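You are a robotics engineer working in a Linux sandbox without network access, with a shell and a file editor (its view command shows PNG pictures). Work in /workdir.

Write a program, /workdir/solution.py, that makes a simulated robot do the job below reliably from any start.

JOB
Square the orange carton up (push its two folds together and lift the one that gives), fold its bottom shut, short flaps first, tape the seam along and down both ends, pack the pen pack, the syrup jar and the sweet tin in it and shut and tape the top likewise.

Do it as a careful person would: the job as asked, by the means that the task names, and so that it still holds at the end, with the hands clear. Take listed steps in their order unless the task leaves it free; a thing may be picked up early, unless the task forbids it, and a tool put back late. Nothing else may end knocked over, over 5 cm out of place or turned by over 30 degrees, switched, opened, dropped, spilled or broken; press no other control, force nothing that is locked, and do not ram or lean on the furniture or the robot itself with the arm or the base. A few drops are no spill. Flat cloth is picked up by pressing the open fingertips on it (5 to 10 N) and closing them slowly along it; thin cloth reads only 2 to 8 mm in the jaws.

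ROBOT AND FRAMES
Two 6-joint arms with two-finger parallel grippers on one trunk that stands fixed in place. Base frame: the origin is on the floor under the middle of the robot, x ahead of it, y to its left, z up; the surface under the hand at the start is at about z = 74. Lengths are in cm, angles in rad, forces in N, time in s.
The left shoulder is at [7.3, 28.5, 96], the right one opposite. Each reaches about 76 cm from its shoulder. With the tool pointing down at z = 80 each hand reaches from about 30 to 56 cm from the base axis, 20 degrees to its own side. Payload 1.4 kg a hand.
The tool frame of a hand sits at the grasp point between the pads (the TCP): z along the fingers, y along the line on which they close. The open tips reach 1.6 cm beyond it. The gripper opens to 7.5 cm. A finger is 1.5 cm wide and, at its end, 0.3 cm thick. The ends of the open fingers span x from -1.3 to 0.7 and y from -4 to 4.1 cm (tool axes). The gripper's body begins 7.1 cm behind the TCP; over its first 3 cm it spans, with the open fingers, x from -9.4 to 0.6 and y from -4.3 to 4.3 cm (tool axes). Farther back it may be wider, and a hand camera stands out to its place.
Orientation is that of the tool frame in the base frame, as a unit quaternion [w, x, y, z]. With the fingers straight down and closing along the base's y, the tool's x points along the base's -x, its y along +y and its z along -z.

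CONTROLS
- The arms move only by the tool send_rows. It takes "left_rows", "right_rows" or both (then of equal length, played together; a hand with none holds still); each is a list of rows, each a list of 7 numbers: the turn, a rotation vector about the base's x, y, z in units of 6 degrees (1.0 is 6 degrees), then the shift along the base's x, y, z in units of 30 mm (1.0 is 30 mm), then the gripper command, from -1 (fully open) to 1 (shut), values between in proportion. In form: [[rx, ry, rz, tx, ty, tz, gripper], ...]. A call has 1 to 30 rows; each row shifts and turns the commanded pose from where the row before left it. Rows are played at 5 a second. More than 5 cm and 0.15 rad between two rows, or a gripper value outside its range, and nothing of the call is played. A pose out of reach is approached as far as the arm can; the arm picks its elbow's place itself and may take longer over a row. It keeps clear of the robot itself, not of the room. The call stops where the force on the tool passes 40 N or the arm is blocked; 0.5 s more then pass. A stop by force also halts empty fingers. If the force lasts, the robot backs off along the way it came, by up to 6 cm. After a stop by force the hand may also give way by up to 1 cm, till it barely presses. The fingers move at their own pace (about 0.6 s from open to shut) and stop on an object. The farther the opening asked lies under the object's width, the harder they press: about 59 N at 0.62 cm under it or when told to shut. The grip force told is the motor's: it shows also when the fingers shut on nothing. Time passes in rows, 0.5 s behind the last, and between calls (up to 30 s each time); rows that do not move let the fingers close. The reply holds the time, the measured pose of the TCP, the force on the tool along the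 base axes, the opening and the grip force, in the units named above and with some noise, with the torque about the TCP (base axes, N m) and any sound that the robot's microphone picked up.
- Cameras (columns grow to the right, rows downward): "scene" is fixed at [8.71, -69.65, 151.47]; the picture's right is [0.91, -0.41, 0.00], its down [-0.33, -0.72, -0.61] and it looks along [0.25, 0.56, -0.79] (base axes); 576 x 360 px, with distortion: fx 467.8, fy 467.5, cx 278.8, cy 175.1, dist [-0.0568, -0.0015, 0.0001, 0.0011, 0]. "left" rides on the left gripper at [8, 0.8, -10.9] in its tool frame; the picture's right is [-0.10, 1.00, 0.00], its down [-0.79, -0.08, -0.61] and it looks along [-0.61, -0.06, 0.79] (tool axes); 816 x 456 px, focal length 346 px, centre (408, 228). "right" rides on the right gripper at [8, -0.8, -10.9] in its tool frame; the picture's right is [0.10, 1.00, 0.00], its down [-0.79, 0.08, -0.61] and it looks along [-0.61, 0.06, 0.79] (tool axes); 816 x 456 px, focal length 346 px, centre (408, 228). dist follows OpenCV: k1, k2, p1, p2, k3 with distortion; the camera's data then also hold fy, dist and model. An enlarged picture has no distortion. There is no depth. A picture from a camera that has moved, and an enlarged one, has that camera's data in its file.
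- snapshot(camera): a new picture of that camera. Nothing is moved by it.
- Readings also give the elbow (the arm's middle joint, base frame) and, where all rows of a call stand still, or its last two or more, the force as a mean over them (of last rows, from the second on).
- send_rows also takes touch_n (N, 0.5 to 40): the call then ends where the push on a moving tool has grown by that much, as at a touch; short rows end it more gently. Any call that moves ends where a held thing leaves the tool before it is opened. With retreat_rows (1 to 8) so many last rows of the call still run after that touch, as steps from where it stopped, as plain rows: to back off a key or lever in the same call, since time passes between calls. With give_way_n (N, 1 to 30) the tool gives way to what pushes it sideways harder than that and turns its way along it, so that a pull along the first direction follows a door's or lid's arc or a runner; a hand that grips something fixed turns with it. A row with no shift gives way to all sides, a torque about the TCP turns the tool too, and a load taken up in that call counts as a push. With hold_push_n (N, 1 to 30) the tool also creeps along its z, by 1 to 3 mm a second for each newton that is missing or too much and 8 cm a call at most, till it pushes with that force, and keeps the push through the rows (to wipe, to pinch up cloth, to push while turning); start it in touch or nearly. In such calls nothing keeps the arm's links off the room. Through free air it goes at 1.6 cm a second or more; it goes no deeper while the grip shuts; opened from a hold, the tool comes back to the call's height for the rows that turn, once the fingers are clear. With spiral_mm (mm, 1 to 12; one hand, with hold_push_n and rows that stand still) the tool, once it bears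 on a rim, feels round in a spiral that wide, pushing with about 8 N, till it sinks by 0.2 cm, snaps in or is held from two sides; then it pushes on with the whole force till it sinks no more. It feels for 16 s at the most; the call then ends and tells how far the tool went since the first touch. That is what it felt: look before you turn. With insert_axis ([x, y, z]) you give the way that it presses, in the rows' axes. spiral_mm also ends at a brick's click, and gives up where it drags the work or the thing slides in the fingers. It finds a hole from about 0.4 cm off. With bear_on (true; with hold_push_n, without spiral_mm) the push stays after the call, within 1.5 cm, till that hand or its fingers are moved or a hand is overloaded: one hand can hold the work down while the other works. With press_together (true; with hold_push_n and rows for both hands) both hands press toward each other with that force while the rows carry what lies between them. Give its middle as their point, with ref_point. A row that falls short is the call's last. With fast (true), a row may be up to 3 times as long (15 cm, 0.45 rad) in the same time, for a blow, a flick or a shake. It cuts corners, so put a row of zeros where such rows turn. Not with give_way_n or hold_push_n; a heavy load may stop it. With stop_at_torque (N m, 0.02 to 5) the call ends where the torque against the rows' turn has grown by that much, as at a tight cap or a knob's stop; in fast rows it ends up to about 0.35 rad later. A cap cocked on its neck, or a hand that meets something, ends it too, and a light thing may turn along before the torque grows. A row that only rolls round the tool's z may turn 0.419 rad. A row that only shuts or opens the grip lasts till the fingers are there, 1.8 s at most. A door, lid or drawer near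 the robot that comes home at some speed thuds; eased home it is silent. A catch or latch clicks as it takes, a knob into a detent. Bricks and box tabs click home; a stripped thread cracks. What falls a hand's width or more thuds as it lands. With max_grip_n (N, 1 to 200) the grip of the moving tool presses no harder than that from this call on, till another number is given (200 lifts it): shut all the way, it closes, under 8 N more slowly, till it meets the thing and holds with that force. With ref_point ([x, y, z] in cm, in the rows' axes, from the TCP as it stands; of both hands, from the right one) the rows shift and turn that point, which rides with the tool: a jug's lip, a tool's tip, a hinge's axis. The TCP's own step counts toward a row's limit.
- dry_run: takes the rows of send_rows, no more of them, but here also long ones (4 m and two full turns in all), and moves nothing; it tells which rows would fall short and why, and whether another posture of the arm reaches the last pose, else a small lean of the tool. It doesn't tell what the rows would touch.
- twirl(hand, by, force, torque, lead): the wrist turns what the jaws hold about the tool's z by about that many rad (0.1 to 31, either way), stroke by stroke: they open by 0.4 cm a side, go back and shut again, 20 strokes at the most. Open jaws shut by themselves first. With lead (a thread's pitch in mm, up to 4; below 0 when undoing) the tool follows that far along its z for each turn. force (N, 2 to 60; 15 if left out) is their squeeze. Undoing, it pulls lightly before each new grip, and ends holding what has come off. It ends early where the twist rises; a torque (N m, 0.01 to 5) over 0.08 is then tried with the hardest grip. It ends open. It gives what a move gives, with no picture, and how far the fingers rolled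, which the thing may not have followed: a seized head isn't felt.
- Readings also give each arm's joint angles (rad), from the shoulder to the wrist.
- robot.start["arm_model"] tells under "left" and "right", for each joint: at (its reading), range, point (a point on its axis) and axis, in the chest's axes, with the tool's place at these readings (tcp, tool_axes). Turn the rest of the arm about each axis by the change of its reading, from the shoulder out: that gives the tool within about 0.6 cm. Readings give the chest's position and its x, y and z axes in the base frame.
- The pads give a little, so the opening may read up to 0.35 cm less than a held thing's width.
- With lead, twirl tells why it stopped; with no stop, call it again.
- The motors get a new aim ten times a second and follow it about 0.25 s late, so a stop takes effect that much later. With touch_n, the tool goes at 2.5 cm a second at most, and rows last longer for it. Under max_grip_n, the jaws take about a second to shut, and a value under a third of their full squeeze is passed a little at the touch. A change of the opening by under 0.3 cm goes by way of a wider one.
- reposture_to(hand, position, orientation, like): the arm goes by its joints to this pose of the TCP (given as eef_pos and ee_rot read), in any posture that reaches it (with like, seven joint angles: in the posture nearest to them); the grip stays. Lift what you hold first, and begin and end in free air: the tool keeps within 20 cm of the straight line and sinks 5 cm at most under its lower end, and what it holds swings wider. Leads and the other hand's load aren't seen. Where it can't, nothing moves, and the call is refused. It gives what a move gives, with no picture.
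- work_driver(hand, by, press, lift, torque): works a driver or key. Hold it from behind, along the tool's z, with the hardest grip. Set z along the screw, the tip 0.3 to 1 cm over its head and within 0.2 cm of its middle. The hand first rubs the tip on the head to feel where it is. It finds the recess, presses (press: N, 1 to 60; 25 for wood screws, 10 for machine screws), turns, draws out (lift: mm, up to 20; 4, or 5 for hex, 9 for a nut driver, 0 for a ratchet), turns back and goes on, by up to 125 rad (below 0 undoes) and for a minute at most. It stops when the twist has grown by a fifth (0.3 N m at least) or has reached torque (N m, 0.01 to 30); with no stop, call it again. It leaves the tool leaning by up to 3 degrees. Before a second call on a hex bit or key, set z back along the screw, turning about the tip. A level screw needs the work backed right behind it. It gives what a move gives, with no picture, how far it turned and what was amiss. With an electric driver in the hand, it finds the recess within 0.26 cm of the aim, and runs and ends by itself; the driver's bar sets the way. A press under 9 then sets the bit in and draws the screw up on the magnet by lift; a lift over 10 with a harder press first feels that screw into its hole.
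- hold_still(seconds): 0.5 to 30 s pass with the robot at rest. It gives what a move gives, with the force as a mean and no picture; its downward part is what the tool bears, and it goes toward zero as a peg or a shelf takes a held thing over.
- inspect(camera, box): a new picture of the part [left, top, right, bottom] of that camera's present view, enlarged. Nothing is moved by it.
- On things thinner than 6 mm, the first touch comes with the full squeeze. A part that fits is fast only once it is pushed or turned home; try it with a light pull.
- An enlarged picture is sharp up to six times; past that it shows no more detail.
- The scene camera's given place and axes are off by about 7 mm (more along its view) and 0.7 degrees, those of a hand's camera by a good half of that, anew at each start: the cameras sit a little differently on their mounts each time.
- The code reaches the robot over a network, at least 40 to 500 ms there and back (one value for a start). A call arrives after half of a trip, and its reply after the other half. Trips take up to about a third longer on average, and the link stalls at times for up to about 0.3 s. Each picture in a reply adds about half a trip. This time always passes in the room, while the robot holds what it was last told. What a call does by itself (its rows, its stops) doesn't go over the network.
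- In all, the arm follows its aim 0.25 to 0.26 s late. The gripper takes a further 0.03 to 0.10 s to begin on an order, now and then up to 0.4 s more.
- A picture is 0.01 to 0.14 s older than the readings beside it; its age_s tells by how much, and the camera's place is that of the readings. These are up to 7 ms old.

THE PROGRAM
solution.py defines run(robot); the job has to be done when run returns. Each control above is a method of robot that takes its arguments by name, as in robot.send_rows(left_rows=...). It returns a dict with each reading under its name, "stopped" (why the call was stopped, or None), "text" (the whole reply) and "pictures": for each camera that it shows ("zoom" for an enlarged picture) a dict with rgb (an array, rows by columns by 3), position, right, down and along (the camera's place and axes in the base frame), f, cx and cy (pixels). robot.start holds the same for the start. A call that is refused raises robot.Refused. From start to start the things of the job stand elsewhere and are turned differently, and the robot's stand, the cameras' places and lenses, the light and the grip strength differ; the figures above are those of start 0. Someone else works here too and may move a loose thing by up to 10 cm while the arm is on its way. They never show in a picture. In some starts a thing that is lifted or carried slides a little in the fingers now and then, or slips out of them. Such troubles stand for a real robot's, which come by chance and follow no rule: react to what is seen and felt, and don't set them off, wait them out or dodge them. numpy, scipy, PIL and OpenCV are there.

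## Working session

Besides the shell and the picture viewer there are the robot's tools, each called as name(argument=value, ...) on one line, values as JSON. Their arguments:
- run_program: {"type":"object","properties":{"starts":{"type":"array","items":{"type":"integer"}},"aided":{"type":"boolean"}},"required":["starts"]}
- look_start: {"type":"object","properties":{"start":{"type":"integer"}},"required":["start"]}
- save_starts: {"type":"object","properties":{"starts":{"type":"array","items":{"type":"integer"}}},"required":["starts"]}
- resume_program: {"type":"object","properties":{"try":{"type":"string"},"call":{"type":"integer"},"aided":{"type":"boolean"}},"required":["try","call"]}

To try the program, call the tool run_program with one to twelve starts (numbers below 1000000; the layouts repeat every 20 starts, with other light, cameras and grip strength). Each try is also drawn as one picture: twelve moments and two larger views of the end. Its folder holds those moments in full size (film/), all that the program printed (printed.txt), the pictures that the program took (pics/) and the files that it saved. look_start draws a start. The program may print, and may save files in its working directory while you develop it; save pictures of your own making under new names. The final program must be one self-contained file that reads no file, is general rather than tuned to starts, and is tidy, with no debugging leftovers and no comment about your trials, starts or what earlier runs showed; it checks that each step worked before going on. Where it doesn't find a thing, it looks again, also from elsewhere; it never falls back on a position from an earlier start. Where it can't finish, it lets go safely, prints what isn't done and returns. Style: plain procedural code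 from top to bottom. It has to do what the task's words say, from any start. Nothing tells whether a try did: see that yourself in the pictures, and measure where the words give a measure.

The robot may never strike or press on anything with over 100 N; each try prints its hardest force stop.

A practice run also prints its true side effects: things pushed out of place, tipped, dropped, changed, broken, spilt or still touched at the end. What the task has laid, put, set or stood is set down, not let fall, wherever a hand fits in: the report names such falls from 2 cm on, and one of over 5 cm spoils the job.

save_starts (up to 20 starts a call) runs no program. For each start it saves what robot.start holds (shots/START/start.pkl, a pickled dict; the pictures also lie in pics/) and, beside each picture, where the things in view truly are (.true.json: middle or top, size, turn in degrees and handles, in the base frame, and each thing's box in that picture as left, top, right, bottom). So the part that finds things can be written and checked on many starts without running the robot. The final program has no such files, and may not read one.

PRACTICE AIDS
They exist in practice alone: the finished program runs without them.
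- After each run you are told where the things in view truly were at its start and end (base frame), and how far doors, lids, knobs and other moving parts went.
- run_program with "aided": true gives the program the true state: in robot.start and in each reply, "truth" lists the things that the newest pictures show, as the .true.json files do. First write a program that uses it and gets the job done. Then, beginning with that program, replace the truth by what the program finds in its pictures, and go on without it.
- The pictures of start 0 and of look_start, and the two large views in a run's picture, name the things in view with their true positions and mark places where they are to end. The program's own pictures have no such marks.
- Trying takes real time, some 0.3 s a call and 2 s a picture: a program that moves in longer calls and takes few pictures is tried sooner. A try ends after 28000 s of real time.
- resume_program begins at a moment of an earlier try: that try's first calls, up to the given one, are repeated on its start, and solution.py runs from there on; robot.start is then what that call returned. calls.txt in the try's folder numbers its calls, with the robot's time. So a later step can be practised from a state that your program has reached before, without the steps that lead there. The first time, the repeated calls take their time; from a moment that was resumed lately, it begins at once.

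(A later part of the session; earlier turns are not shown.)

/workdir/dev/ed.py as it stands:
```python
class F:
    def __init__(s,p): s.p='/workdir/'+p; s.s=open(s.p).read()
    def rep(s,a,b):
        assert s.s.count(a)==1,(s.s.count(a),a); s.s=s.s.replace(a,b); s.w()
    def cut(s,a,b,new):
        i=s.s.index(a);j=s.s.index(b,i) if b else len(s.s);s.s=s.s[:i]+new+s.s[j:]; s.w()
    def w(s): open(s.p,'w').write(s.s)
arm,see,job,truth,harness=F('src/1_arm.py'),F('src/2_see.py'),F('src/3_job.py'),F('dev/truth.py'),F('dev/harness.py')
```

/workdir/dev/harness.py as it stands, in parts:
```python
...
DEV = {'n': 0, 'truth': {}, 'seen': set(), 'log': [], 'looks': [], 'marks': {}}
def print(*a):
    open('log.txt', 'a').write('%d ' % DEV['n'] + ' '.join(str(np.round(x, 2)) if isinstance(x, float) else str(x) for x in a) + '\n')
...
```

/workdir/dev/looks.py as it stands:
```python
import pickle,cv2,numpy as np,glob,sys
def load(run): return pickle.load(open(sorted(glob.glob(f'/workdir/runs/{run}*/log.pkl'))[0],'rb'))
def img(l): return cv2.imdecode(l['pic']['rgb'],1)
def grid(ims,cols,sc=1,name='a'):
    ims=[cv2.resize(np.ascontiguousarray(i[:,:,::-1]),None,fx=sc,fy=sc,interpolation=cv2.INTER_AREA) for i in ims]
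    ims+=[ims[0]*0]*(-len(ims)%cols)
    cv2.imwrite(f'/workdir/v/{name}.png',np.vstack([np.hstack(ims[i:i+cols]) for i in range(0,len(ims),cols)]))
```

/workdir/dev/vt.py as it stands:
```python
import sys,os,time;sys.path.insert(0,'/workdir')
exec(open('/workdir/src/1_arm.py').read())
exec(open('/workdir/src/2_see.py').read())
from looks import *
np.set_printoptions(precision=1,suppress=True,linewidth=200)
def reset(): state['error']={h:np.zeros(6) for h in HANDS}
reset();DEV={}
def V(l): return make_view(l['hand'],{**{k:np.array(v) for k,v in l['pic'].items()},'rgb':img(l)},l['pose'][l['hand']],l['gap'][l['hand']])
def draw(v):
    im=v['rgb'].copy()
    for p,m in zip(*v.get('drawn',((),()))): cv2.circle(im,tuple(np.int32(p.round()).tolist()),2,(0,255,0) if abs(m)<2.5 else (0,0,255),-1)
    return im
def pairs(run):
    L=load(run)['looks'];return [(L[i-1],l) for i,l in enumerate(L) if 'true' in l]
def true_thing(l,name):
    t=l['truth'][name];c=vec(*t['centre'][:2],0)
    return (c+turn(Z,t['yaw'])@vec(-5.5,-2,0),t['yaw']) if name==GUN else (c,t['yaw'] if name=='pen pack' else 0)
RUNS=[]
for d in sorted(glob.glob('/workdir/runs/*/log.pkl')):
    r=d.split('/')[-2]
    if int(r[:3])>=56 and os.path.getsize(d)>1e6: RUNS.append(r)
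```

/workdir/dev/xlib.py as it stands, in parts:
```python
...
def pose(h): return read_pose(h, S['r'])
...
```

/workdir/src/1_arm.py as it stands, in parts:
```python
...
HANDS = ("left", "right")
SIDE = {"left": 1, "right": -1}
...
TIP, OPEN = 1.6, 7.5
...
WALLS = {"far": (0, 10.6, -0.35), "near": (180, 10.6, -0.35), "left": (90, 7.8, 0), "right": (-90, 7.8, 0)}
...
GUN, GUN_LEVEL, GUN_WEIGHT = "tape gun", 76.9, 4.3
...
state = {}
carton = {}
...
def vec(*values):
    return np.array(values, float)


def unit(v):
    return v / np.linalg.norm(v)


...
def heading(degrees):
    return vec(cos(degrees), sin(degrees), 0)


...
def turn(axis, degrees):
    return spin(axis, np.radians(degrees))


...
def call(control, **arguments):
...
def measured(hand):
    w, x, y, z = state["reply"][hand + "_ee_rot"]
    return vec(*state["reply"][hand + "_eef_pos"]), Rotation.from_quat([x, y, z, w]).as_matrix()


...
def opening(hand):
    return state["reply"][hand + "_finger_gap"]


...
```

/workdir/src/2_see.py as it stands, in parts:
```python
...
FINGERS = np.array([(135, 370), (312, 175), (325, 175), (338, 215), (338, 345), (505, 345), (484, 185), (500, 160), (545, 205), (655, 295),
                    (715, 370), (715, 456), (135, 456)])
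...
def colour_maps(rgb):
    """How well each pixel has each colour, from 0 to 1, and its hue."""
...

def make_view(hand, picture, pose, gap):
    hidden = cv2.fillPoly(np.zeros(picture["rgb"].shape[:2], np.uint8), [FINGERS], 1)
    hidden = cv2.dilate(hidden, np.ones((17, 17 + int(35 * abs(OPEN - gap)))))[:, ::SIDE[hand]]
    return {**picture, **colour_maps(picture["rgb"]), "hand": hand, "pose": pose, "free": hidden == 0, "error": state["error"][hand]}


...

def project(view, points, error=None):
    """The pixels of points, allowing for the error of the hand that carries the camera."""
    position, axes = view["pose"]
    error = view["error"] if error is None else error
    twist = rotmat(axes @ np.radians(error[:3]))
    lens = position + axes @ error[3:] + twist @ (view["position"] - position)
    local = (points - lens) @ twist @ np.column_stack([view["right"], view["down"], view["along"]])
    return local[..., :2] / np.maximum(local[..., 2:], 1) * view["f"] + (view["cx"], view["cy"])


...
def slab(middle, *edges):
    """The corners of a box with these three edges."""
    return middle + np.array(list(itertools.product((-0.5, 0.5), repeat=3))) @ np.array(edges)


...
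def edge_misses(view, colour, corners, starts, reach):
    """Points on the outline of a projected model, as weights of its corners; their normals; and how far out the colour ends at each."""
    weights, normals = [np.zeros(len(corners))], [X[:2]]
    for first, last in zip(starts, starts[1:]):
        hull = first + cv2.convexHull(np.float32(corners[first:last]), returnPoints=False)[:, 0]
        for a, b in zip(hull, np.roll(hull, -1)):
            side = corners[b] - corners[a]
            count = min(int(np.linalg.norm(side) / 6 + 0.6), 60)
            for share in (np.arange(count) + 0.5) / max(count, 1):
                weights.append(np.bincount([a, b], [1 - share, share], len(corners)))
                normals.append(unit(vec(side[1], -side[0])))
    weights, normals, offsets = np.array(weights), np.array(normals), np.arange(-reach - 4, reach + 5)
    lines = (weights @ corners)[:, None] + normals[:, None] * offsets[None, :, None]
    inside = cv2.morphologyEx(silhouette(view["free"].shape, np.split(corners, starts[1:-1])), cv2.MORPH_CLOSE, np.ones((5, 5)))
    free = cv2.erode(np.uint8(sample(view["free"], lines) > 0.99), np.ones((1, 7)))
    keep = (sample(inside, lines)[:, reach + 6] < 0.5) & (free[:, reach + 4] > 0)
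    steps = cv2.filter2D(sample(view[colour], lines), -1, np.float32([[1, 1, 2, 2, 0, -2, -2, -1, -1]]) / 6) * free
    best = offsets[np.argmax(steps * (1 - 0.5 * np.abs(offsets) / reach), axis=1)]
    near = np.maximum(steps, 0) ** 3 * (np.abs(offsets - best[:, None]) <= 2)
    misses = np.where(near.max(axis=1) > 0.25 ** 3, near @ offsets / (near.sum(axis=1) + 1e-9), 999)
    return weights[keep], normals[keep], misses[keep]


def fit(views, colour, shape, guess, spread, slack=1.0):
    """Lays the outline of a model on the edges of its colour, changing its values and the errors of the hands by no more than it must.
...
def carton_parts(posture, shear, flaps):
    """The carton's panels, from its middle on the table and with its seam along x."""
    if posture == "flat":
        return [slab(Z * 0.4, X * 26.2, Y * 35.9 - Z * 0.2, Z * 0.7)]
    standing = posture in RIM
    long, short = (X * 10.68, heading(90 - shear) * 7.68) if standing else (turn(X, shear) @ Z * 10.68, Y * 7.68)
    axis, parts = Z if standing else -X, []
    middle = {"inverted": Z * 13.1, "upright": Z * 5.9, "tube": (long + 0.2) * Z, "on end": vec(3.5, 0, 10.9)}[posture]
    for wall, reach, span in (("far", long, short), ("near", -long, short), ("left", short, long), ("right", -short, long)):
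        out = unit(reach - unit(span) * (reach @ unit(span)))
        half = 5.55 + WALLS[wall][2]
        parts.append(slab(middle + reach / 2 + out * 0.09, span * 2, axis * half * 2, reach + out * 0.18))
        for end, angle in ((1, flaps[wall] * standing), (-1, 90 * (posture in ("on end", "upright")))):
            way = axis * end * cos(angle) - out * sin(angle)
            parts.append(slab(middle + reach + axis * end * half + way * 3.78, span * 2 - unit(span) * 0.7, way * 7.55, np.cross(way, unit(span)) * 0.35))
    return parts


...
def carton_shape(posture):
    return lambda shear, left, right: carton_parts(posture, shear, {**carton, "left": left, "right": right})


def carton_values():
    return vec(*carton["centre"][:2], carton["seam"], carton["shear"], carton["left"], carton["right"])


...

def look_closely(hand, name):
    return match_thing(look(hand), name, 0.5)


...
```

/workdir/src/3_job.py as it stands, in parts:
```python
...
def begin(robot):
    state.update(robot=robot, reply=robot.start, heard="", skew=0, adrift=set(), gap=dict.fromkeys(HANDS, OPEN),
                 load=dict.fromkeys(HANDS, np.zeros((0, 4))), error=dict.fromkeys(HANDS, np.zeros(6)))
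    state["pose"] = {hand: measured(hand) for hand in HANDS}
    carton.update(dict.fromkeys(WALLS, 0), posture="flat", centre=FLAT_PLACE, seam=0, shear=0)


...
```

```bash
cd /workdir && ./lg "" "grip|clamp|held|down|pushed|lifted" | sed 's/|[0-9]* /|/g' | cut -c1-900
```

```text
#### runs/073_start21
0 == 0 0s 05:57:50|fla [39.7 -21.5] se-11 fl0.97 E[0.3 1.2] -0 0|pen 55,9,73 .82 E1.8|jar 56,29 .88 E2.0|tin 44,6 .88 E1.8|gun 43,-59,21 .91 E1.0
5 == 1 2s 05:57:57|pen 55,8,73 .97 E1.3|tin 44,5 .90 E1.1
25 == 2 52s 05:59:05|fla [39.7 -21.7] se-12 fl0.97 E[0.3 1.1] -1 0|fla [38.6 -10.7] sh12 fl0.98 E[0.9 1. ] -1 0|tub [37.1 -7.5] se1 sh-4 fl0.33 tu0.96 E[0.4 -1.1] -1 -0
53 == 3 123s 06:00:59|inv [39.2 0.8] se-21 sh10 le-9 ri2 tu0.54 in0.97 E[1. -0.4] -1 -2
61 == 4 147s 06:01:24|inv [39.9 0.9] se-24 sh6 le-5 ri1 in0.97 E[1. -0.4] -1 -2|hold 0.24|folded -1/2 4/3 8/4 12/6 20/6 31/6 37/7 44/8 47/10t 50/10t 66/9t 82/8 100/7|pinched 0.95 4.3|inv [40.4 0.5] se-24 sh1 ne90 le-5 in0.97 E[1. -0.5] -2 -2 n90|hold 0.26|folded -5/3 6/3 13/3 23/4 29/5 31/6t 41/7 59/5 66/6 70/7t 79/8 92/7|pinched 1.45 5.8|inv [39.4 -0.4] se-28 sh1 fa90 ne90 le-5 ri-3 in0.98 E[1.1 -0.5] -2 -1 n89 f91|folded -4/2 -1/4 4/5 9/6 15/7 23/8 33/8 46/8 64/6 82/5|inv [39.4 -0.3] se-29 sh1 fa90 ne90 le40 ri-2 in0.98 E[1. -0.3] -2 -1|folded -1/2 5/3 11/4 17/5 25/5 35/6 44/6 54/6 65/6 78/6|inv [39.3 -0.2] se-31 sh1 fa90 ne90 le40 ri35 in0.96 E[1. -0.3] -1 -1
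159 == 5 312s 06:06:36|gun 44,-58,21 .75 E2.1|gun 44,-58,21 .74 E2.2|gun 36,-50,50 .87 E1.9|gun 35,-51,50 .65 E0.5|gun 35,-51,49 .60 E0.6|Trouble while trying to tape the seam: the guns roller is not to be seen over the seam.|gun 36,-48,47 .92 E3.2|inv [38.8 4.2] se-42 sh2 fa90 ne90 le41 ri34 in0.94 E[0.9 0. ] -1 -1|yellower [0 0 0 1 2 2 -1 -11 -14 -11 -1 0 0 0 0 -1] [0 0 -2 0 0 0 0 0 0 0 0 0 0 0 0 0]|inv [41.3 0.1] se-29 sh1 fa90 ne90 le40 ri34 in0.97 E[1. -0.4] -2 -1|gun 48,-44,151 .95 E14.5|Trouble while trying to tape the seam: the right hand cannot reach that far.|gun 36,-51,49 .92 E0.5|inv [41.3 0.1] se-29 sh1 fa90 ne90 le40 ri34 in0.97 E[1.1 -0.3] -2 -1|yellower [0 0 0 2 2 0 0 -1 1 1 2 2 2 2 2 2] [0 0 -1 0 0 0 0 0 0 0 0 0 0 0 -2 0]|gun 35,-51,48 .62 E0.7|Trouble while trying to tape the seam: the guns roller is not to be seen over the seam.|gun 36,-49,45 .92 E3.0|inv [40.8 4.5] se
#### runs/073_start25
0 == 0 0s 05:57:49|fla [50.7 -21.3] se9 sh12 fl0.97 E[0.6 -0.3] -0 0|pen NOT .00 |jar NOT .57 |tin 49,2 .88 E1.4|gun 43,-57,-21 .96 E0.9|pen 62,6,2 .91 E1.2|jar NOT .00 |jar 51,20 .81 E0.6
9 == 1 8s 05:58:02|pen 62,7,2 .84 E1.4|tin 49,2 .93 E1.2
29 == 2 49s 05:59:03|fla [50.7 -21.4] se9 sh12 fl0.97 E[0.6 -0.4] -0 0|fla [38.6 -10.8] se1 sh12 fl0.98 E[0.6 -0.3] -0 0|tub [37.9 -5.5] se2 sh-11 fl0.37 tu0.98 E[0.9 0.2] -0 -0
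57 == 3 119s 06:00:58|inv [41.3 1.3] se-21 sh-2 le-12 ri1 in0.98 tu0.53 E[1.1 0.9] -1 -0
65 == 4 141s 06:01:21|hold 0.26|folded 2/1 6/3 10/4 15/5 25/5 33/6 39/7 45/8 49/9t 52/10t 70/9t 86/8|pinched 2.54 17.3|inv [42.1 0.3] se-15 sh6 ne90 le-10 ri1 in0.97 E[1.2 1. ] -0 -0 n37|inv [40.3 1.8] se-25 sh4 ne90 le-4 ri1 in0.97 E[0.7 1. ] -0 -1 n37|hold 0.26|folded 2/1 14/1 20/2 30/2 34/4t 38/5 45/6 54/6 61/7 70/7 83/7|pinched 1.01 0.0|Trouble while trying to fold the far flap: the fingers did not pinch the far flap.|inv [38.3 3.6] se-32 sh8 fa48 ne90 le-11 ri28 in0.78 E[-0. 2.3] -1 0 n38 f13|inv [40. 2.3] se-25 sh2 fa48 ne90 le-13 ri20 in0.77 E[-0.4 1.7] -0 -4 n38 f13|hold 0.26|folded 4/1 11/2 14/3 20/4 26/5 30/7 37/7 49/7 54/8 75/6 80/8 84/9t|pinched 0.82 0.0|Trouble while trying to fold the far flap: the fingers did not pinch the far flap.|inv [38.7 4.5] se-29 sh15 fa48 ne90 le-15 ri27 in0.78 E[-0.1 2.2] -1 -1 n24 f13|inv [40.1 2.4] se-24 sh3 fa48 ne90 le-22 ri21 in0.76 E[-0.4 1.
#### runs/073_start26
0 == 0 0s 05:57:48|fla [41.8 -29.7] se-12 sh12 fl0.98 E[0.6 0. ] -0 0|pen NOT .00 |jar 35,9 .87 E0.5|tin 59,-7 .88 E1.4|gun 51,-67,28 .94 |pen 61,14,-84 .82 E1.6
7 == 1 5s 05:57:58|pen 60,13,-82 .96 E0.9|pen 60,13,-82 .96 E0.8|jar 34,9 .95 E0.3|tin 58,-7 .93 E0.4
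39 == 2 70s 05:59:30|fla [41.8 -29.8] se-12 fl0.98 E[0.5 -0.1] -0 0|fla [38.4 -11.6] se1 sh12 fl0.98 E[0.5 -0. ] 1 0|tub [39.2 -6.5] se-6 sh-6 fl0.40 tu0.96 E[0.6 -0.2] 1 1
68 == 3 139s 06:01:16|inv [40.4 0.8] se-19 sh13 le-8 tu0.59 in0.97 E[0.8 0.1] 1 -1
76 == 4 161s 06:02:00|inv [40. 1.4] se-22 sh8 le-10 in0.97 E[0.7 0.2] 1 -1|hold 0.26|folded -1/2 3/3 6/5 9/6 17/7 26/7 32/8 37/10 42/10 43/10t 44/10t 54/10t 69/9 83/9|pinched 3.69 23.5|Trouble while trying to fold the near flap: the fingers did not pinch the near flap.|inv [40.8 -0. ] se-19 sh3 ne48 le-13 ri-4 in0.97 E[0.6 0. ] 1 -0 n48|hold 0.26|folded 6/0 14/1 24/1 31/2 37/3 44/4 51/5 58/5 65/6 73/7 84/7|pinched 1.01 4.3|inv [41. -0.5] se-16 sh2 ne90 le-12 ri-4 in0.98 E[0.7 -0.1] 1 -0 n89|inv [40. 1.1] se-25 sh2 ne90 le-8 ri-2 in0.98 E[0.7 0.2] 0 -1 n89|hold 0.26|folded -1/2 8/2 16/3 24/3 28/5 30/7 37/7 50/7 62/7 76/6 89/6|pinched 1.3 17.3|inv [39.9 1.4] se-27 fa90 ne90 le-4 ri-2 in0.97 E[0.8 0. ] 1 -2 n89 f92|folded -1/2 3/3 6/5 9/6 12/8 16/9 23/10 35/10 47/10 61/9 77/8 79/10|inv [40. 1.5] se-27 sh1 fa90 ne90 le46 in0.96 E[0.7 0.1] 0 -1|folded 0/2 6/3 12/4 17/5 23/6 30/7 38/7 46/8 51/
212 == 5 373s 06:07:59|gun 49,-66,29 .86 E1.0|gun 49,-66,29 .86 E1.0|gun 35,-50,49 .87 E1.1|gun 35,-49,50 .82 E1.1|roller -0.32 0.75|far wall 3 [-1.3 0.7 0. ]|top 5 [-1.3 0.1 -0.1]|top end 10 [-1.3 0.1 0. ]|near end 13 [-0.3 -0.1 0. ] -0.1 0.1 -0.1 -0.1 -0.2 -0.1 -0.4 -0.3 1.0 0.2 0.1 -0.2 0.1 -0.1 -0.0 -0.0 0.2 0.0 -0.3 -0.2 0.3 0.4|! [tape] {heard: snap}|inv [40.2 1.4] se-26 sh1 fa90 ne90 le89 ri89 in0.94 E[0.8 0.1] 0 -1|yellower [7 7 8 6 6 6 6 6 5 6 6 5 5 4 4 4] [0 -1 1 6 5 6 5 6 5 5 4 3 2 1 2 2]
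274 == 6 508s 06:10:53|on [40.1 0.7] se-31 sh2 fa90 ne90 le89 ri89 on0.89 in0.63 E[0.5 -0.2] 1 -0
282 == 7 528s 06:11:21|upr [40.6 1.1] se-32 sh-4 le-4 ri1 on0.70 up0.97 E[0.8 0.4] 0 -1
290 == 8 551s 06:11:48|tin 58,21 .93 E0.7|tin 48,1 .80 E0.4|tin NOT .00 |upr [41.8 1.6] se-30 sh-4 le-3 ri3 up0.97 E[0.8 0.2] 1 -2|pen 41,21,1 .85 E0.6|pen 40,-2,-36 .53 E1.7|pen 41,-2,-42 .50 E1.6|upr [42.1 0.6] se-29 sh-4 le-2 ri2 up0.97 E[0.8 0. ] 1 -1|! [travel] {stopped: stopped in row 6 (left hand): the force on the tool passed its limit at 40 N (the readings are from after the stop); the commanded pose is now the measured one, stopped in row 6 (left hand): the force on the tool |Trouble while trying to pack the syrup jar: stopped in row 6 (left hand): the force on the tool passed its limit at 40 N (the readings are from after the stop); the commanded pose is now the measured one.|jar 30,20 .88 E0.4|upr [42.4 0.4] se-29 sh-4 le-2 up0.97 E[0.8 0.1] 1 -1|! [travel] {stopped: stopped in row 6 (left hand): the force on the tool passed its limit at 40 N (the readings are from after the 
378 == 9 689s 06:14:56|upr [40.2 1.1] se-26 sh-4 le-2 ri1 up0.97 E[0.9 -0. ] 2 -2|hold 0.26|folded -5/3 -1/4 4/5 14/5 26/5 35/6 43/6 52/7 60/7 70/7 85/7|pinched 2.66 24.5|Trouble while trying to fold the near flap: the fingers did not pinch the near flap.|upr [41. 1.1] se-28 sh-3 ne48 le-33 ri-2 up0.98 E[0.7 0.4] 1 -1 n81|hold 0.26|folded 7/0 14/1 25/1 34/1 43/2 52/2 60/3 68/3 76/4 86/4|pinched 2.78 23.7|Trouble while trying to fold the near flap: the fingers did not pinch the near flap.|upr [41.7 0.9] se-29 sh-3 ne48 le-32 ri-2 up0.97 E[0.7 0.6] 1 -0 n85|hold 0.28|folded 7/0 13/1 24/1 33/2 42/2 51/2 60/3 69/3 77/4 89/4|pinched 2.73 23.1|Trouble while trying to fold the near flap: the fingers did not pinch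 the near flap.|upr [42.2 0.4] se-31 sh-3 ne48 le-33 ri-2 up0.97 E[0.8 0.6] 0 -0 n87|hold 0.26|folded 6/0 14/1 25/1 34/1 43/2 52/2 58/3 68/3 77/4 87/4|pinched 2.74 22.7|Trouble while tr
#### runs/073_start39
0 == 0 0s 05:57:49|fla [36.3 -31.3] se18 sh12 fl0.96 E[0.3 0.3] -2 0|pen NOT .00 |jar 44,-7 .85 E0.7|tin 34,3 .88 E0.8|gun 35,-70,12 .94 E0.3|pen 55,10,42 .93 E1.9
7 == 1 4s 05:57:57|pen 53,10,43 .82 E0.3|pen 53,9,43 .89 E0.3|jar 44,-7 .94 E1.0|tin 35,2 .94 E0.8
40 == 2 66s 05:59:29|fla [36.3 -31.3] se18 sh12 fl0.96 E[0.3 0.3] -2 0|fla [38.3 -11.5] se3 sh12 fl0.99 E[0.5 0.3] -1 0|tub [36.4 -6.9] se6 sh-5 fl0.51 tu0.98 E[0.1 -0.3] -0 -0
69 == 3 134s 06:01:14|inv [40.1 1.9] se-28 sh-6 le-15 ri1 tu0.56 in0.95 E[0.1 0.4] -2 -0
77 == 4 155s 06:01:55|hold 0.27|folded 0/2 4/3 7/5 11/6 20/6 30/7 39/7 46/8 51/9 61/9 70/10 85/9|pinched 0.85 14.1|inv [40.2 2.1] se-28 sh1 ne90 le-16 ri1 in0.94 E[0.3 0.6] -1 -1 n89|hold 0.24|folded -7/3 3/3 16/3 23/4 25/5 27/7 36/8 49/7 62/7 80/5 93/5|pinched 1.43 14.3|inv [39.8 2.4] se-33 sh2 fa90 ne90 le-9 ri-2 in0.95 E[0.2 0.5] -1 -0 n89 f92|folded -6/3 -1/4 2/6 7/7 12/8 20/9 31/9 44/8 57/8 74/7 90/6|inv [40.7 3.3] se-35 sh1 fa90 ne90 le43 in0.97 E[0.3 0.4] -1 -2|inv [40.4 1.6] se-28 sh1 fa90 ne90 le45 ri1 in0.96 E[0.3 0.3] -1 -1|folded -1/2 7/2 13/3 17/5 19/7 24/8 32/8 43/8 51/9 62/9 77/8 82/9|inv [40.3 2.8] se-32 fa90 ne90 le44 ri50 in0.89 E[0.1 0.5] -1 -3
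176 == 5 300s 06:06:35|gun 35,-70,14 .86 E0.2|gun 35,-50,50 .76 E0.3|gun 35,-50,50 .78 E0.2|roller -0.08 0.75|far wall 1 [-0.4 0.2 0. ]|! [roll] {heard: snap, rip}|top 3 [-0.4 -0.1 0. ]|top end 8 [-0.4 0.1 0. ]|near end 11 [0.6 -0. 0. ] 0.0 0.1 0.2 0.1 -0.0 -0.0 -0.4 -0.3 0.4 0.3 0.1 -0.3 -0.2 0.0 0.1 -0.3 0.1 -0.1 -0.2 -0.2 0.3 0.3|! [tape] {heard: snap}|inv [40.9 2.2] se-30 sh2 fa90 ne90 le90 ri91 in0.92 E[0.3 0.5] -1 -1|yellower [7 7 7 4 4 3 3 3 3 3 2 2 1 2 4 1] [-2 -5 0 5 6 5 6 5 5 4 3 1 0 0 1 -1]|gun 35,-50,50 .76 E0.2|Trouble while trying to tape the seam: the guns roller is not to be seen over the seam.|gun 35,-50,49 .92 E0.4|inv [39.6 2.5] se-32 sh2 fa90 ne90 le90 ri88 in0.96 E[0.1 0.5] -1 -1|yellower [7 7 7 6 6 6 5 5 5 5 5 5 5 5 4 -1] [-4 0 -1 6 5 5 5 5 6 5 4 3 1 0 1 -1]|gun 35,-50,50 .83 E0.2|Trouble while trying to tape the seam: the guns roller is not to be seen over the seam
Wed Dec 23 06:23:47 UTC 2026
```

```bash
cd /workdir && cat > lg <<'E'
#!/bin/bash
# lg run keep-regex [from-call] [to-call]
cd /workdir; n=${1:-$(ls runs | sort -n | tail -1 | cut -d_ -f1)}
for d in runs/${n}*; do echo "#### ${d#runs/}"; awk -v a=${3:-0} -v b=${4:-99999} '$1>=a && $1<=b' $d/log.txt | grep -E "==|EXC|${2:-Trouble}" | sed "s/'//g; s/  */ /g; s/\[ /[/g; s/Trouble while trying to/T:/; s/(the readings.*//; s/; the commanded pose.*//; s/ [0-9]*s ..:..:..//; s/^\([0-9]*\) == \(.*\)/#\2@\1/; s/ the / /g" | tr '\n' '|'; echo; tail -n 4 $d/printed.txt; done; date
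E
cat > /tmp/a.py <<'E'
from vt import *
ims=[]
for r,sel in (('073_start21',lambda l:l.get('name')==GUN and l['kind']=='look_closely'),('073_start21',lambda l:l['kind']=='tape'),('073_start39',lambda l:l['kind']=='tape'),('073_start26',lambda l:l['kind']=='look_closely' and 290<l['n']<378)):
  L=[l for l in load(r)['looks'] if sel(l)];print(r,[l['n'] for l in L])
  ims+=[cv2.putText(img(l),str(l['n']),(5,30),0,1,(0,255,255),2) for l in {8:L[:1]+L[3:4]+L[5:6]}.get(len(L),L[:3] if r[-1]!='6' else L[1:3]+L[4:6]+L[-2:])]
grid(ims,3,.7)
E
./py /tmp/a.py; ./lg 073_start26 "Trouble|jar" 330 378
```

```text
073_start21 [161, 163, 172, 174, 176, 207, 217, 248, 250, 281]
073_start21 [186, 227, 260]
073_start39 [199, 247, 271, 302, 326]
073_start26 [292, 302, 304, 309, 319, 321, 363, 373, 375]
#### 073_start26
331 jar 30,20 .88 E0.4|335 T: pack syrup jar: stopped in row 6 (left hand): force on tool passed its limit at 40 N |341 jar 30,20 .88 E0.5|352 T: pack syrup jar: stopped in row 6 (left hand): force on tool passed its limit at 40 N |358 jar 31,20 .88 E0.4|363 jar 30,20 .93 E0.6|366 grip syrup jar 4.66|373 jar NOT .00 |375 jar NOT .00 |#9@378|
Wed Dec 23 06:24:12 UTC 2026
```

View /workdir/v/a.png

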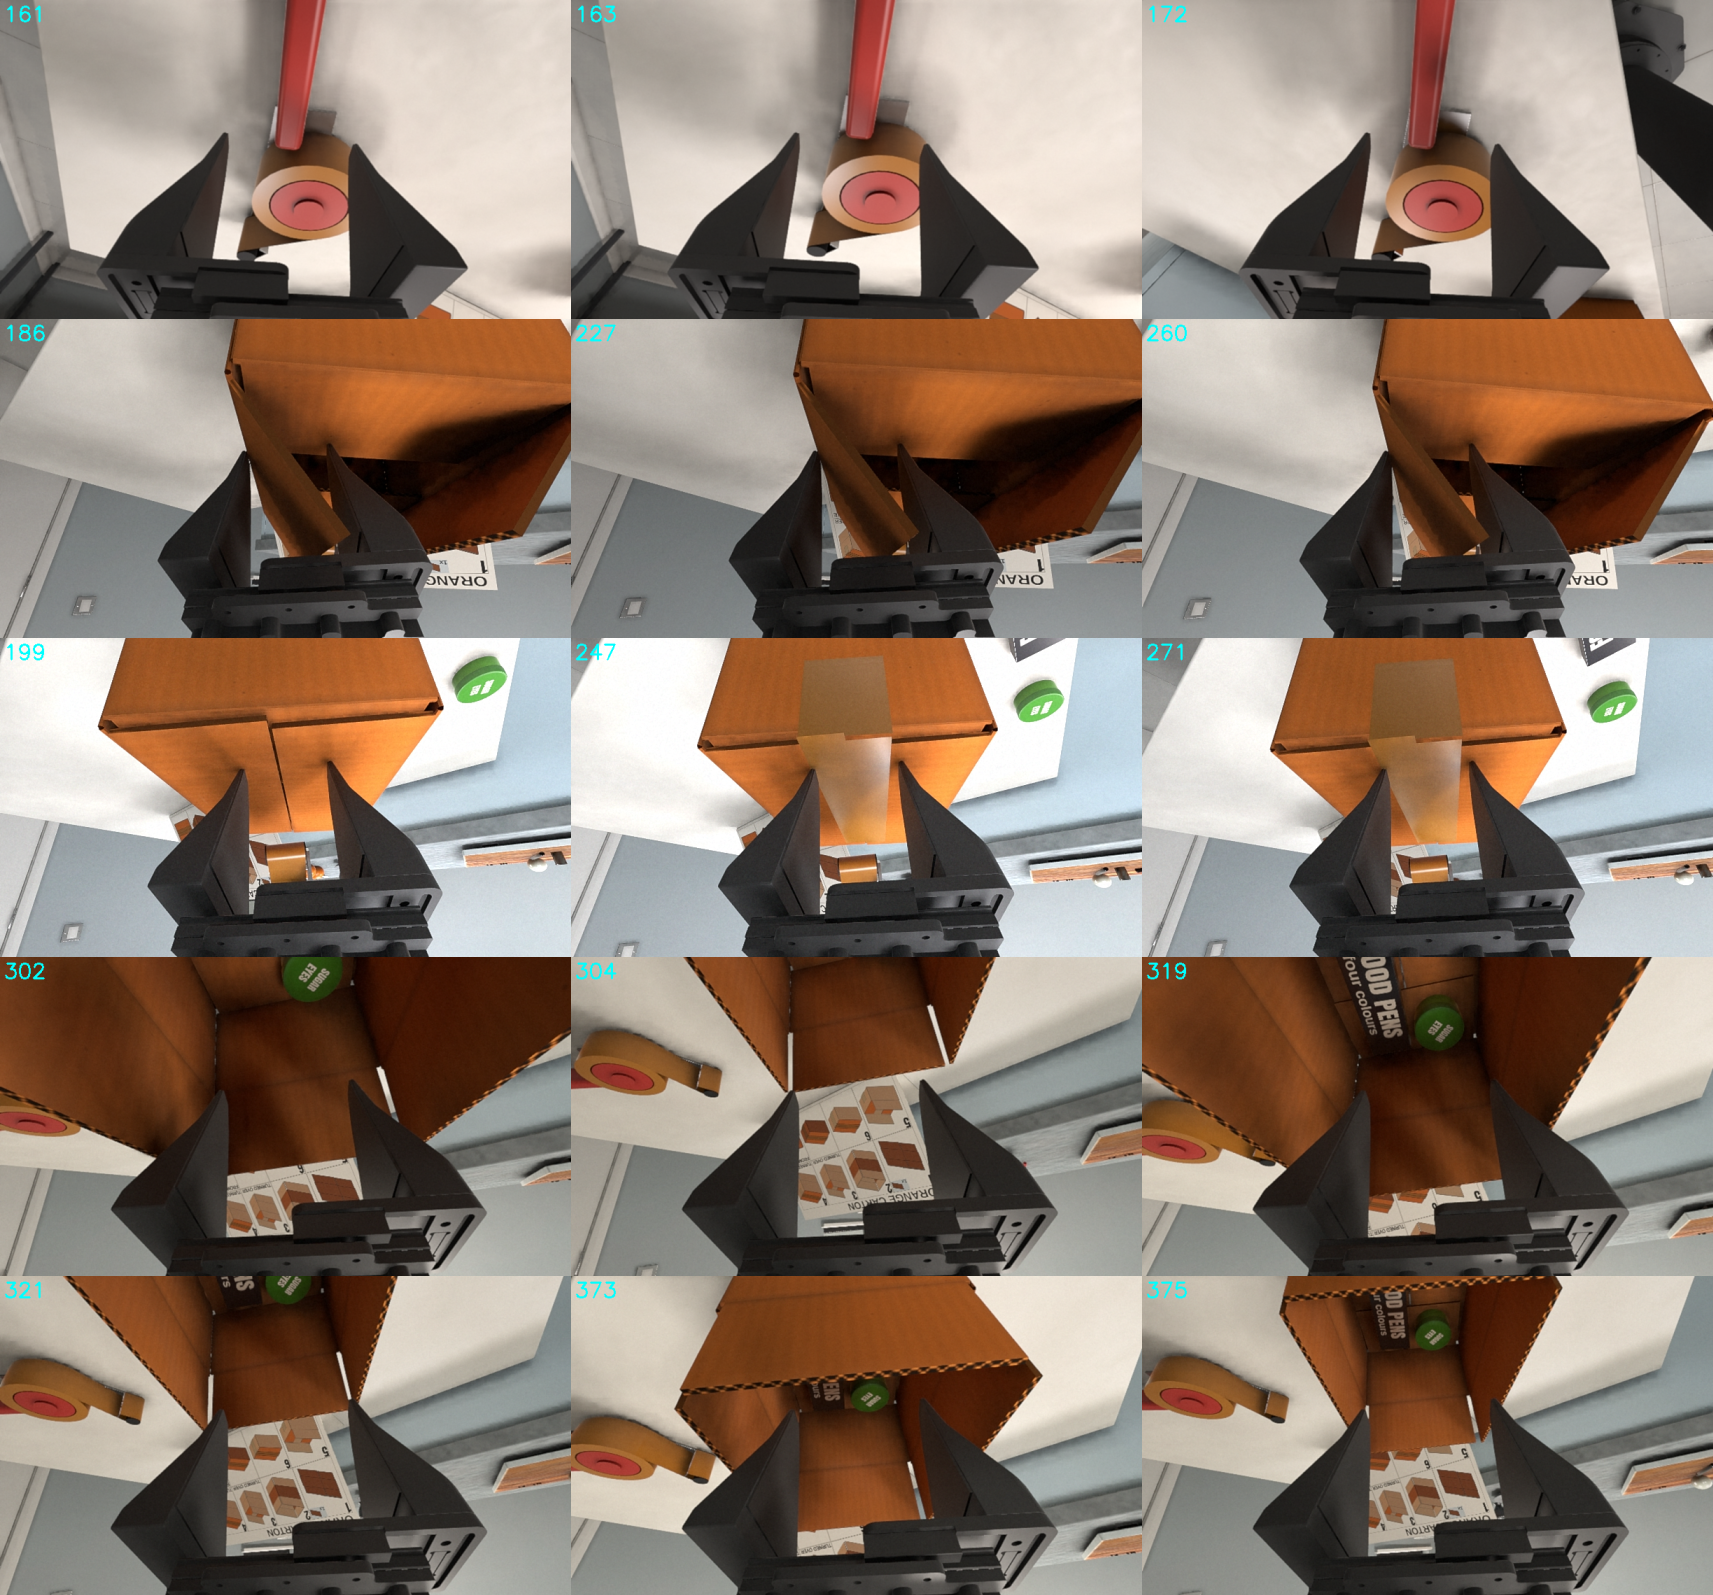

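```bash
cd /workdir && cat dev/clear.py; cat > /tmp/a.py <<'E'
from vt import *
D=load('073_start26')
for l in D['log']:
    if 'left_eef_pos' in l and (333<=l['n']<=336 or 367<=l['n']<=374 or 315<=l['n']<=318 or 298<=l['n']<=301):
        state['reply']=l;p,a=measured('left');print(l['n'],p,'lean %.0f'%np.degrees(np.arcsin(a[:,2]@heading(-29))),vec(*l['left_ft_force'])@turn(Z,-29),l['left_finger_gap'])
for l in D['looks']:
    if l['n'] in (361,373,375,378): T=l['truth'];print(l['n'],l['carton']['centre'],l['error']['left'],[(n[:9],T[n]['centre'],T[n].get('tilt')) for n in ('orange carton','syrup jar','right top flap') if n in l['seen']])
E
./py /tmp/a.py | sed 's/  */ /g'
```

```text
import sys,os;sys.path.insert(0,'/workdir');os.chdir('/tmp')
import solution as S
from solution import *
import builtins;print=builtins.print
def _pts(gap):
    P=[]
    for x in np.linspace(-9.4,.6,9):
        for y in np.linspace(-4.3,4.3,7):
            for z in(-7.1,-8.6,-10.1):
                if z==-7.1 or abs(y)>4 or x<-9 or x>0: P.append((x,y,z,0))
    for sy in(-1,1):
        for t in np.linspace(0,1,8):
            z=1.6-8.7*t
            for x in np.linspace(.65,-1.3-4.7*t,3): P.append((x,sy*min(gap/2+.3+1.7*t,4.3),z,0))
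    P+=[(8,0,-10.9,2.2),(5,0,-12,1),(3.5,0,-12.5,1),(2,0,-13,1),(.5,0,-13,1),(-4.4,0,-12,3.4),(-4.4,0,-16.6,4.2)]
    return np.array(P,float)
PT={}
def points(h,pose,gap=0):
    if gap not in PT: PT[gap]=_pts(gap)
    el,fo,_=chain(h,joints_for(h,pose))
    return np.vstack([placed(PT[gap],pose)]+[[*(fo+(el-fo)*a),4] for a in(0,.25,.5,.75,1)])
def panels(skip=(),**ang):
    out={}
    for w,(way,d,drop) in WALLS.items():
        n=heading(carton['seam']+way);t=heading(carton['seam']+way+90);half=7.6 if d>9 else 10.6
        o=spot(0,0,RIM[carton['posture']]+drop)+n*d-t*half;a=ang.get(w,0)
        out[w+' wall']=(o,t*2*half,Z*(TABLE-o[2]));out[w]=(o,t*2*half,7.5*(Z*cos(a)-n*sin(a)))
    return [v for k,v in out.items() if k not in skip]
def pgap(B,panels):
    m=99
    for o,a,b in panels:
        d=B[:,:3]-o;u=np.clip(d@a/(a@a),0,1);v=np.clip(d@b/(b@b),0,1)
        m=min(m,(np.linalg.norm(d-u[:,None]*a-v[:,None]*b,axis=1)-B[:,3]).min())
    return m
def wrist(p): return p[0]+p[1]@vec(-4.6,0,-17.4)
VAR=[(vec(dx,dy,0),ds) for dx,dy in((2,1),(-2,-1),(1,-2),(-1,2)) for ds in(-8,8)]
def worst(f,postures=('inverted','upright')):
    m=None
    for p in postures:
        for d,s in VAR:
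            carton.update(posture=p,centre=WORK_PLACE+d,seam=WORK_SEAM+s);v=np.array(f(),float);m=v if m is None else np.minimum(m,v)
    carton.update(posture='inverted',centre=WORK_PLACE,seam=WORK_SEAM);return m
carton.update(posture='inverted',centre=WORK_PLACE,seam=WORK_SEAM)
298 [47.3 0.6 80.9] lean 40 [ 1.2 -2.6 2.8] 5.05
299 [47.4 0.6 77.2] lean 40 [-0.6 0.6 1. ] 5.05
300 [47.6 0.5 77.3] lean 41 [-0.6 -0.2 0.7] 6.15
301 [44. -1.2 91.2] lean 29 [-5. 0.9 -2.2] 7.45
315 [41.5 -2.2 81.3] lean 9 [ 8.3 -1.4 0.7] 4.48
316 [41.4 -2.5 77.5] lean 9 [ 0.5 -0.1 1.4] 4.48
317 [41.5 -2.5 77.4] lean 9 [-1.2 0.5 1.5] 5.48
318 [43.1 0.8 91.5] lean 18 [ 8.5 -1.7 2.2] 7.48
335 [30.8 20. 86.4] lean 9 [1.2 1. 0.4] 7.48
336 [30.8 20. 86.4] lean 9 [ 1.3 1. -0.1] 7.48
367 [29.5 20.5 84. ] lean 5 [-1.2 1.2 -3.1] 4.66
368 [40.8 1. 99.6] lean 27 [ 6. -2. 2.1] 4.66
369 [42.2 3.3 81.9] lean 6 [ 0.4 -0.9 1.2] 4.66
370 [42.1 3.3 80.6] lean 6 [ 3. -2.2 11.5] 4.66
371 [42. 3.3 80.7] lean 6 [ 2.7 -1.4 11.2] 5.76
372 [41.2 0.7 92.3] lean 18 [ 4.8 -0.2 2. ] 7.46
374 [41. 0.7 99.4] lean 27 [-1.4 1.1 -1.7] 7.46
361 [39.9 1. 0. ] [-1.5 1.2 0.1 0.1 0.2 0.1] [('orange ca', [42.7, 8.2, 79.7], 90), ('syrup jar', [30.5, 20.5, 75.9], 0), ('right top', [48.7, -3.8, 88.7], None)]
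373 [40.2 1. 0. ] [-1.7 1.1 0. 0.1 0.1 0.2] [('orange ca', [51.0, 3.8, 79.7], 90), ('syrup jar', [43.5, 3.2, 76.6], 0), ('right top', [56.0, -8.8, 88.7], None)]
375 [40.2 1. 0. ] [-1.7 1.1 0. 0.1 0.1 0.2] [('orange ca', [51.0, 3.8, 79.7], 90), ('syrup jar', [43.5, 3.2, 76.6], 0), ('right top', [56.0, -8.8, 88.7], None)]
378 [40.2 1. 0. ] [-1.7 1.1 0. 0.1 0.1 0.2] [('orange ca', [51.0, 3.8, 79.7], 90), ('syrup jar', [43.5, 3.2, 76.6], 0), ('right top', [56.0, -8.8, 88.7], None)]
```

```bash
cd /workdir && cat > /tmp/e.py <<'E'
from ed import *
see.cut('def make_view','def project','''def remounted(view):
    """The true place of a hand's camera on its mount, from where the open fingertips stay dark in all its pictures."""
    position, axes = view["pose"]
    tips, seen = position + np.array([(-0.3, -3.9, 1.75), (-0.3, 3.9, 1.75)]) @ axes.T, []
    expected = project(view, tips, np.zeros(6))
    for left, top in np.int32(expected) - 28:
        patch = state["brightest"][view["hand"]][top:top + 56, left:left + 56]
        rows, columns = np.nonzero(patch < np.percentile(patch, (5, 50)).mean())
        seen.append((left + columns[:15].mean(), top + rows[0]) if len(rows) else (0, 0))
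    slopes = np.array([(project(view, tips + way, np.zeros(6)) - expected).ravel() for way in np.eye(3) * 0.1]).T * 10
    shift, misfit = np.linalg.lstsq(slopes, (seen - expected).ravel(), rcond=None)[:2]
    return view["position"] - shift * (np.linalg.norm(shift) < 1.3 and misfit[0] < 6)


def make_view(hand, picture, pose, gap):
    hidden = cv2.fillPoly(np.zeros(picture["rgb"].shape[:2], np.uint8), [FINGERS], 1)
    hidden = cv2.dilate(hidden, np.ones((17, 17 + int(35 * abs(OPEN - gap)))))[:, ::SIDE[hand]]
    if gap > OPEN - 0.06:
        state["brightest"][hand] = np.maximum(state["brightest"][hand], picture["rgb"].max(axis=2))
    view = {**picture, **colour_maps(picture["rgb"]), "hand": hand, "pose": pose, "free": hidden == 0, "error": state["error"][hand]}
    return {**view, "position": remounted(view)}


def look(hand):
    picture = call("snapshot", camera=hand)["pictures"][hand]
    return make_view(hand, picture, measured(hand), opening(hand))


''')
job.rep("error=dict.fromkeys(HANDS, np.zeros(6)))","error=dict.fromkeys(HANDS, np.zeros(6)), brightest=dict.fromkeys(HANDS, 0))")
see.rep('carton["shear"], carton["left"], carton["right"])','carton["shear"], *[45 * max(round(carton[hand] / 45), 0) for hand in HANDS])')
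see.rep("slab(middle + reach / 2 + out * 0.09, span * 2,","slab(middle + reach / 2 + out * 0.09, span * 2 - unit(span) * 0.36,")
see.rep("near @ offsets / (near.sum(axis=1) + 1e-9), 999)","near @ offsets / (near.sum(axis=1) + 1e-9) + DEV.get('bias', 0), 999)")
E
./py /tmp/e.py; sed -i "s/^def reset(): .*/def reset(): state.update(error={h:np.zeros(6) for h in HANDS},brightest=dict.fromkeys(HANDS,0))/" dev/vt.py
cat > /tmp/a.py <<'E'
from vt import *
S=[]
for k in range(40):
    d=pickle.load(open(f'shots/{k}/start.pkl','rb'));state['reply']=d;reset()
    for h in HANDS:
        p={k:np.array(v) for k,v in d['pictures'][h].items()};v=make_view(h,p,measured(h),7.5);s=(v['position']-p['position'])@measured(h)[1]
        if s.any(): S.append(s*(1,SIDE[h],1))
np.set_printoptions(precision=2);print(len(S),np.mean(S,0),np.std(S,0))
E
./py /tmp/a.py; cat > dev/vcarton.py <<'E'
from vt import *
from multiprocessing import Pool
DEV['bias']=float(sys.argv[1])
def one(r):
  R=[];reset()
  for l in load(r)['looks'][:8]: V(l)
  for k,(a,b) in enumerate(pairs(r)):
    t=b['true'];p=t['posture']
    carton.clear();carton.update(dict.fromkeys(WALLS,0),shear=0);carton.update(t)
    if int(r[:3])<73 and p in('tube','upright'): carton['shear']*=-1
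    _,s,v,e=fit([V(a),V(b)],'orange',carton_shape(p),carton_values(),vec(5,5,15,10,20,20))
    R.append((p=='flat',np.r_[s*10,v-carton_values()]))
  return [np.median([x[1] for x in R if x[0]==f],0) for f in(1,0)]
rs=[r for r in RUNS if r[:3] in sys.argv[2:] or r=='068_start1']
R=np.array(Pool(2).map(one,rs));np.set_printoptions(precision=2)
print('flat',R[:,0,:4].mean(0),R[:,0,1:4].std(0));print('old',R[:7,1].mean(0),R[:7,1,1:5].std(0));print('new',R[7:,1].mean(0),R[7:,1,1:5].std(0))
E
./py dev/vcarton.py 0 062 073;./py dev/vcarton.py 0.7 062 073
```

```text
33 [-0.89 -0.08  0.14] [0.27 0.27 0.38]
flat [ 9.75  0.9   0.23 -0.3 ] [0.4  0.46 0.82]
old [ 9.5   0.83  0.48 -0.15 -0.35 -1.58  0.05] [0.51 0.83 1.18 0.24]
new [ 9.69  1.07  0.01 -0.08 -0.54 -2.31 -1.61] [0.13 0.53 0.56 0.25]
flat [ 9.68  0.62  0.31 -0.27] [0.4  0.46 0.83]
old [ 9.5   0.67  0.47 -0.06 -0.23 -1.74  0.1 ] [0.52 0.83 1.16 0.23]
new [ 9.66  0.87  0.05 -0.07 -0.45 -3.16 -1.3 ] [0.14 0.5  0.55 0.24]
```

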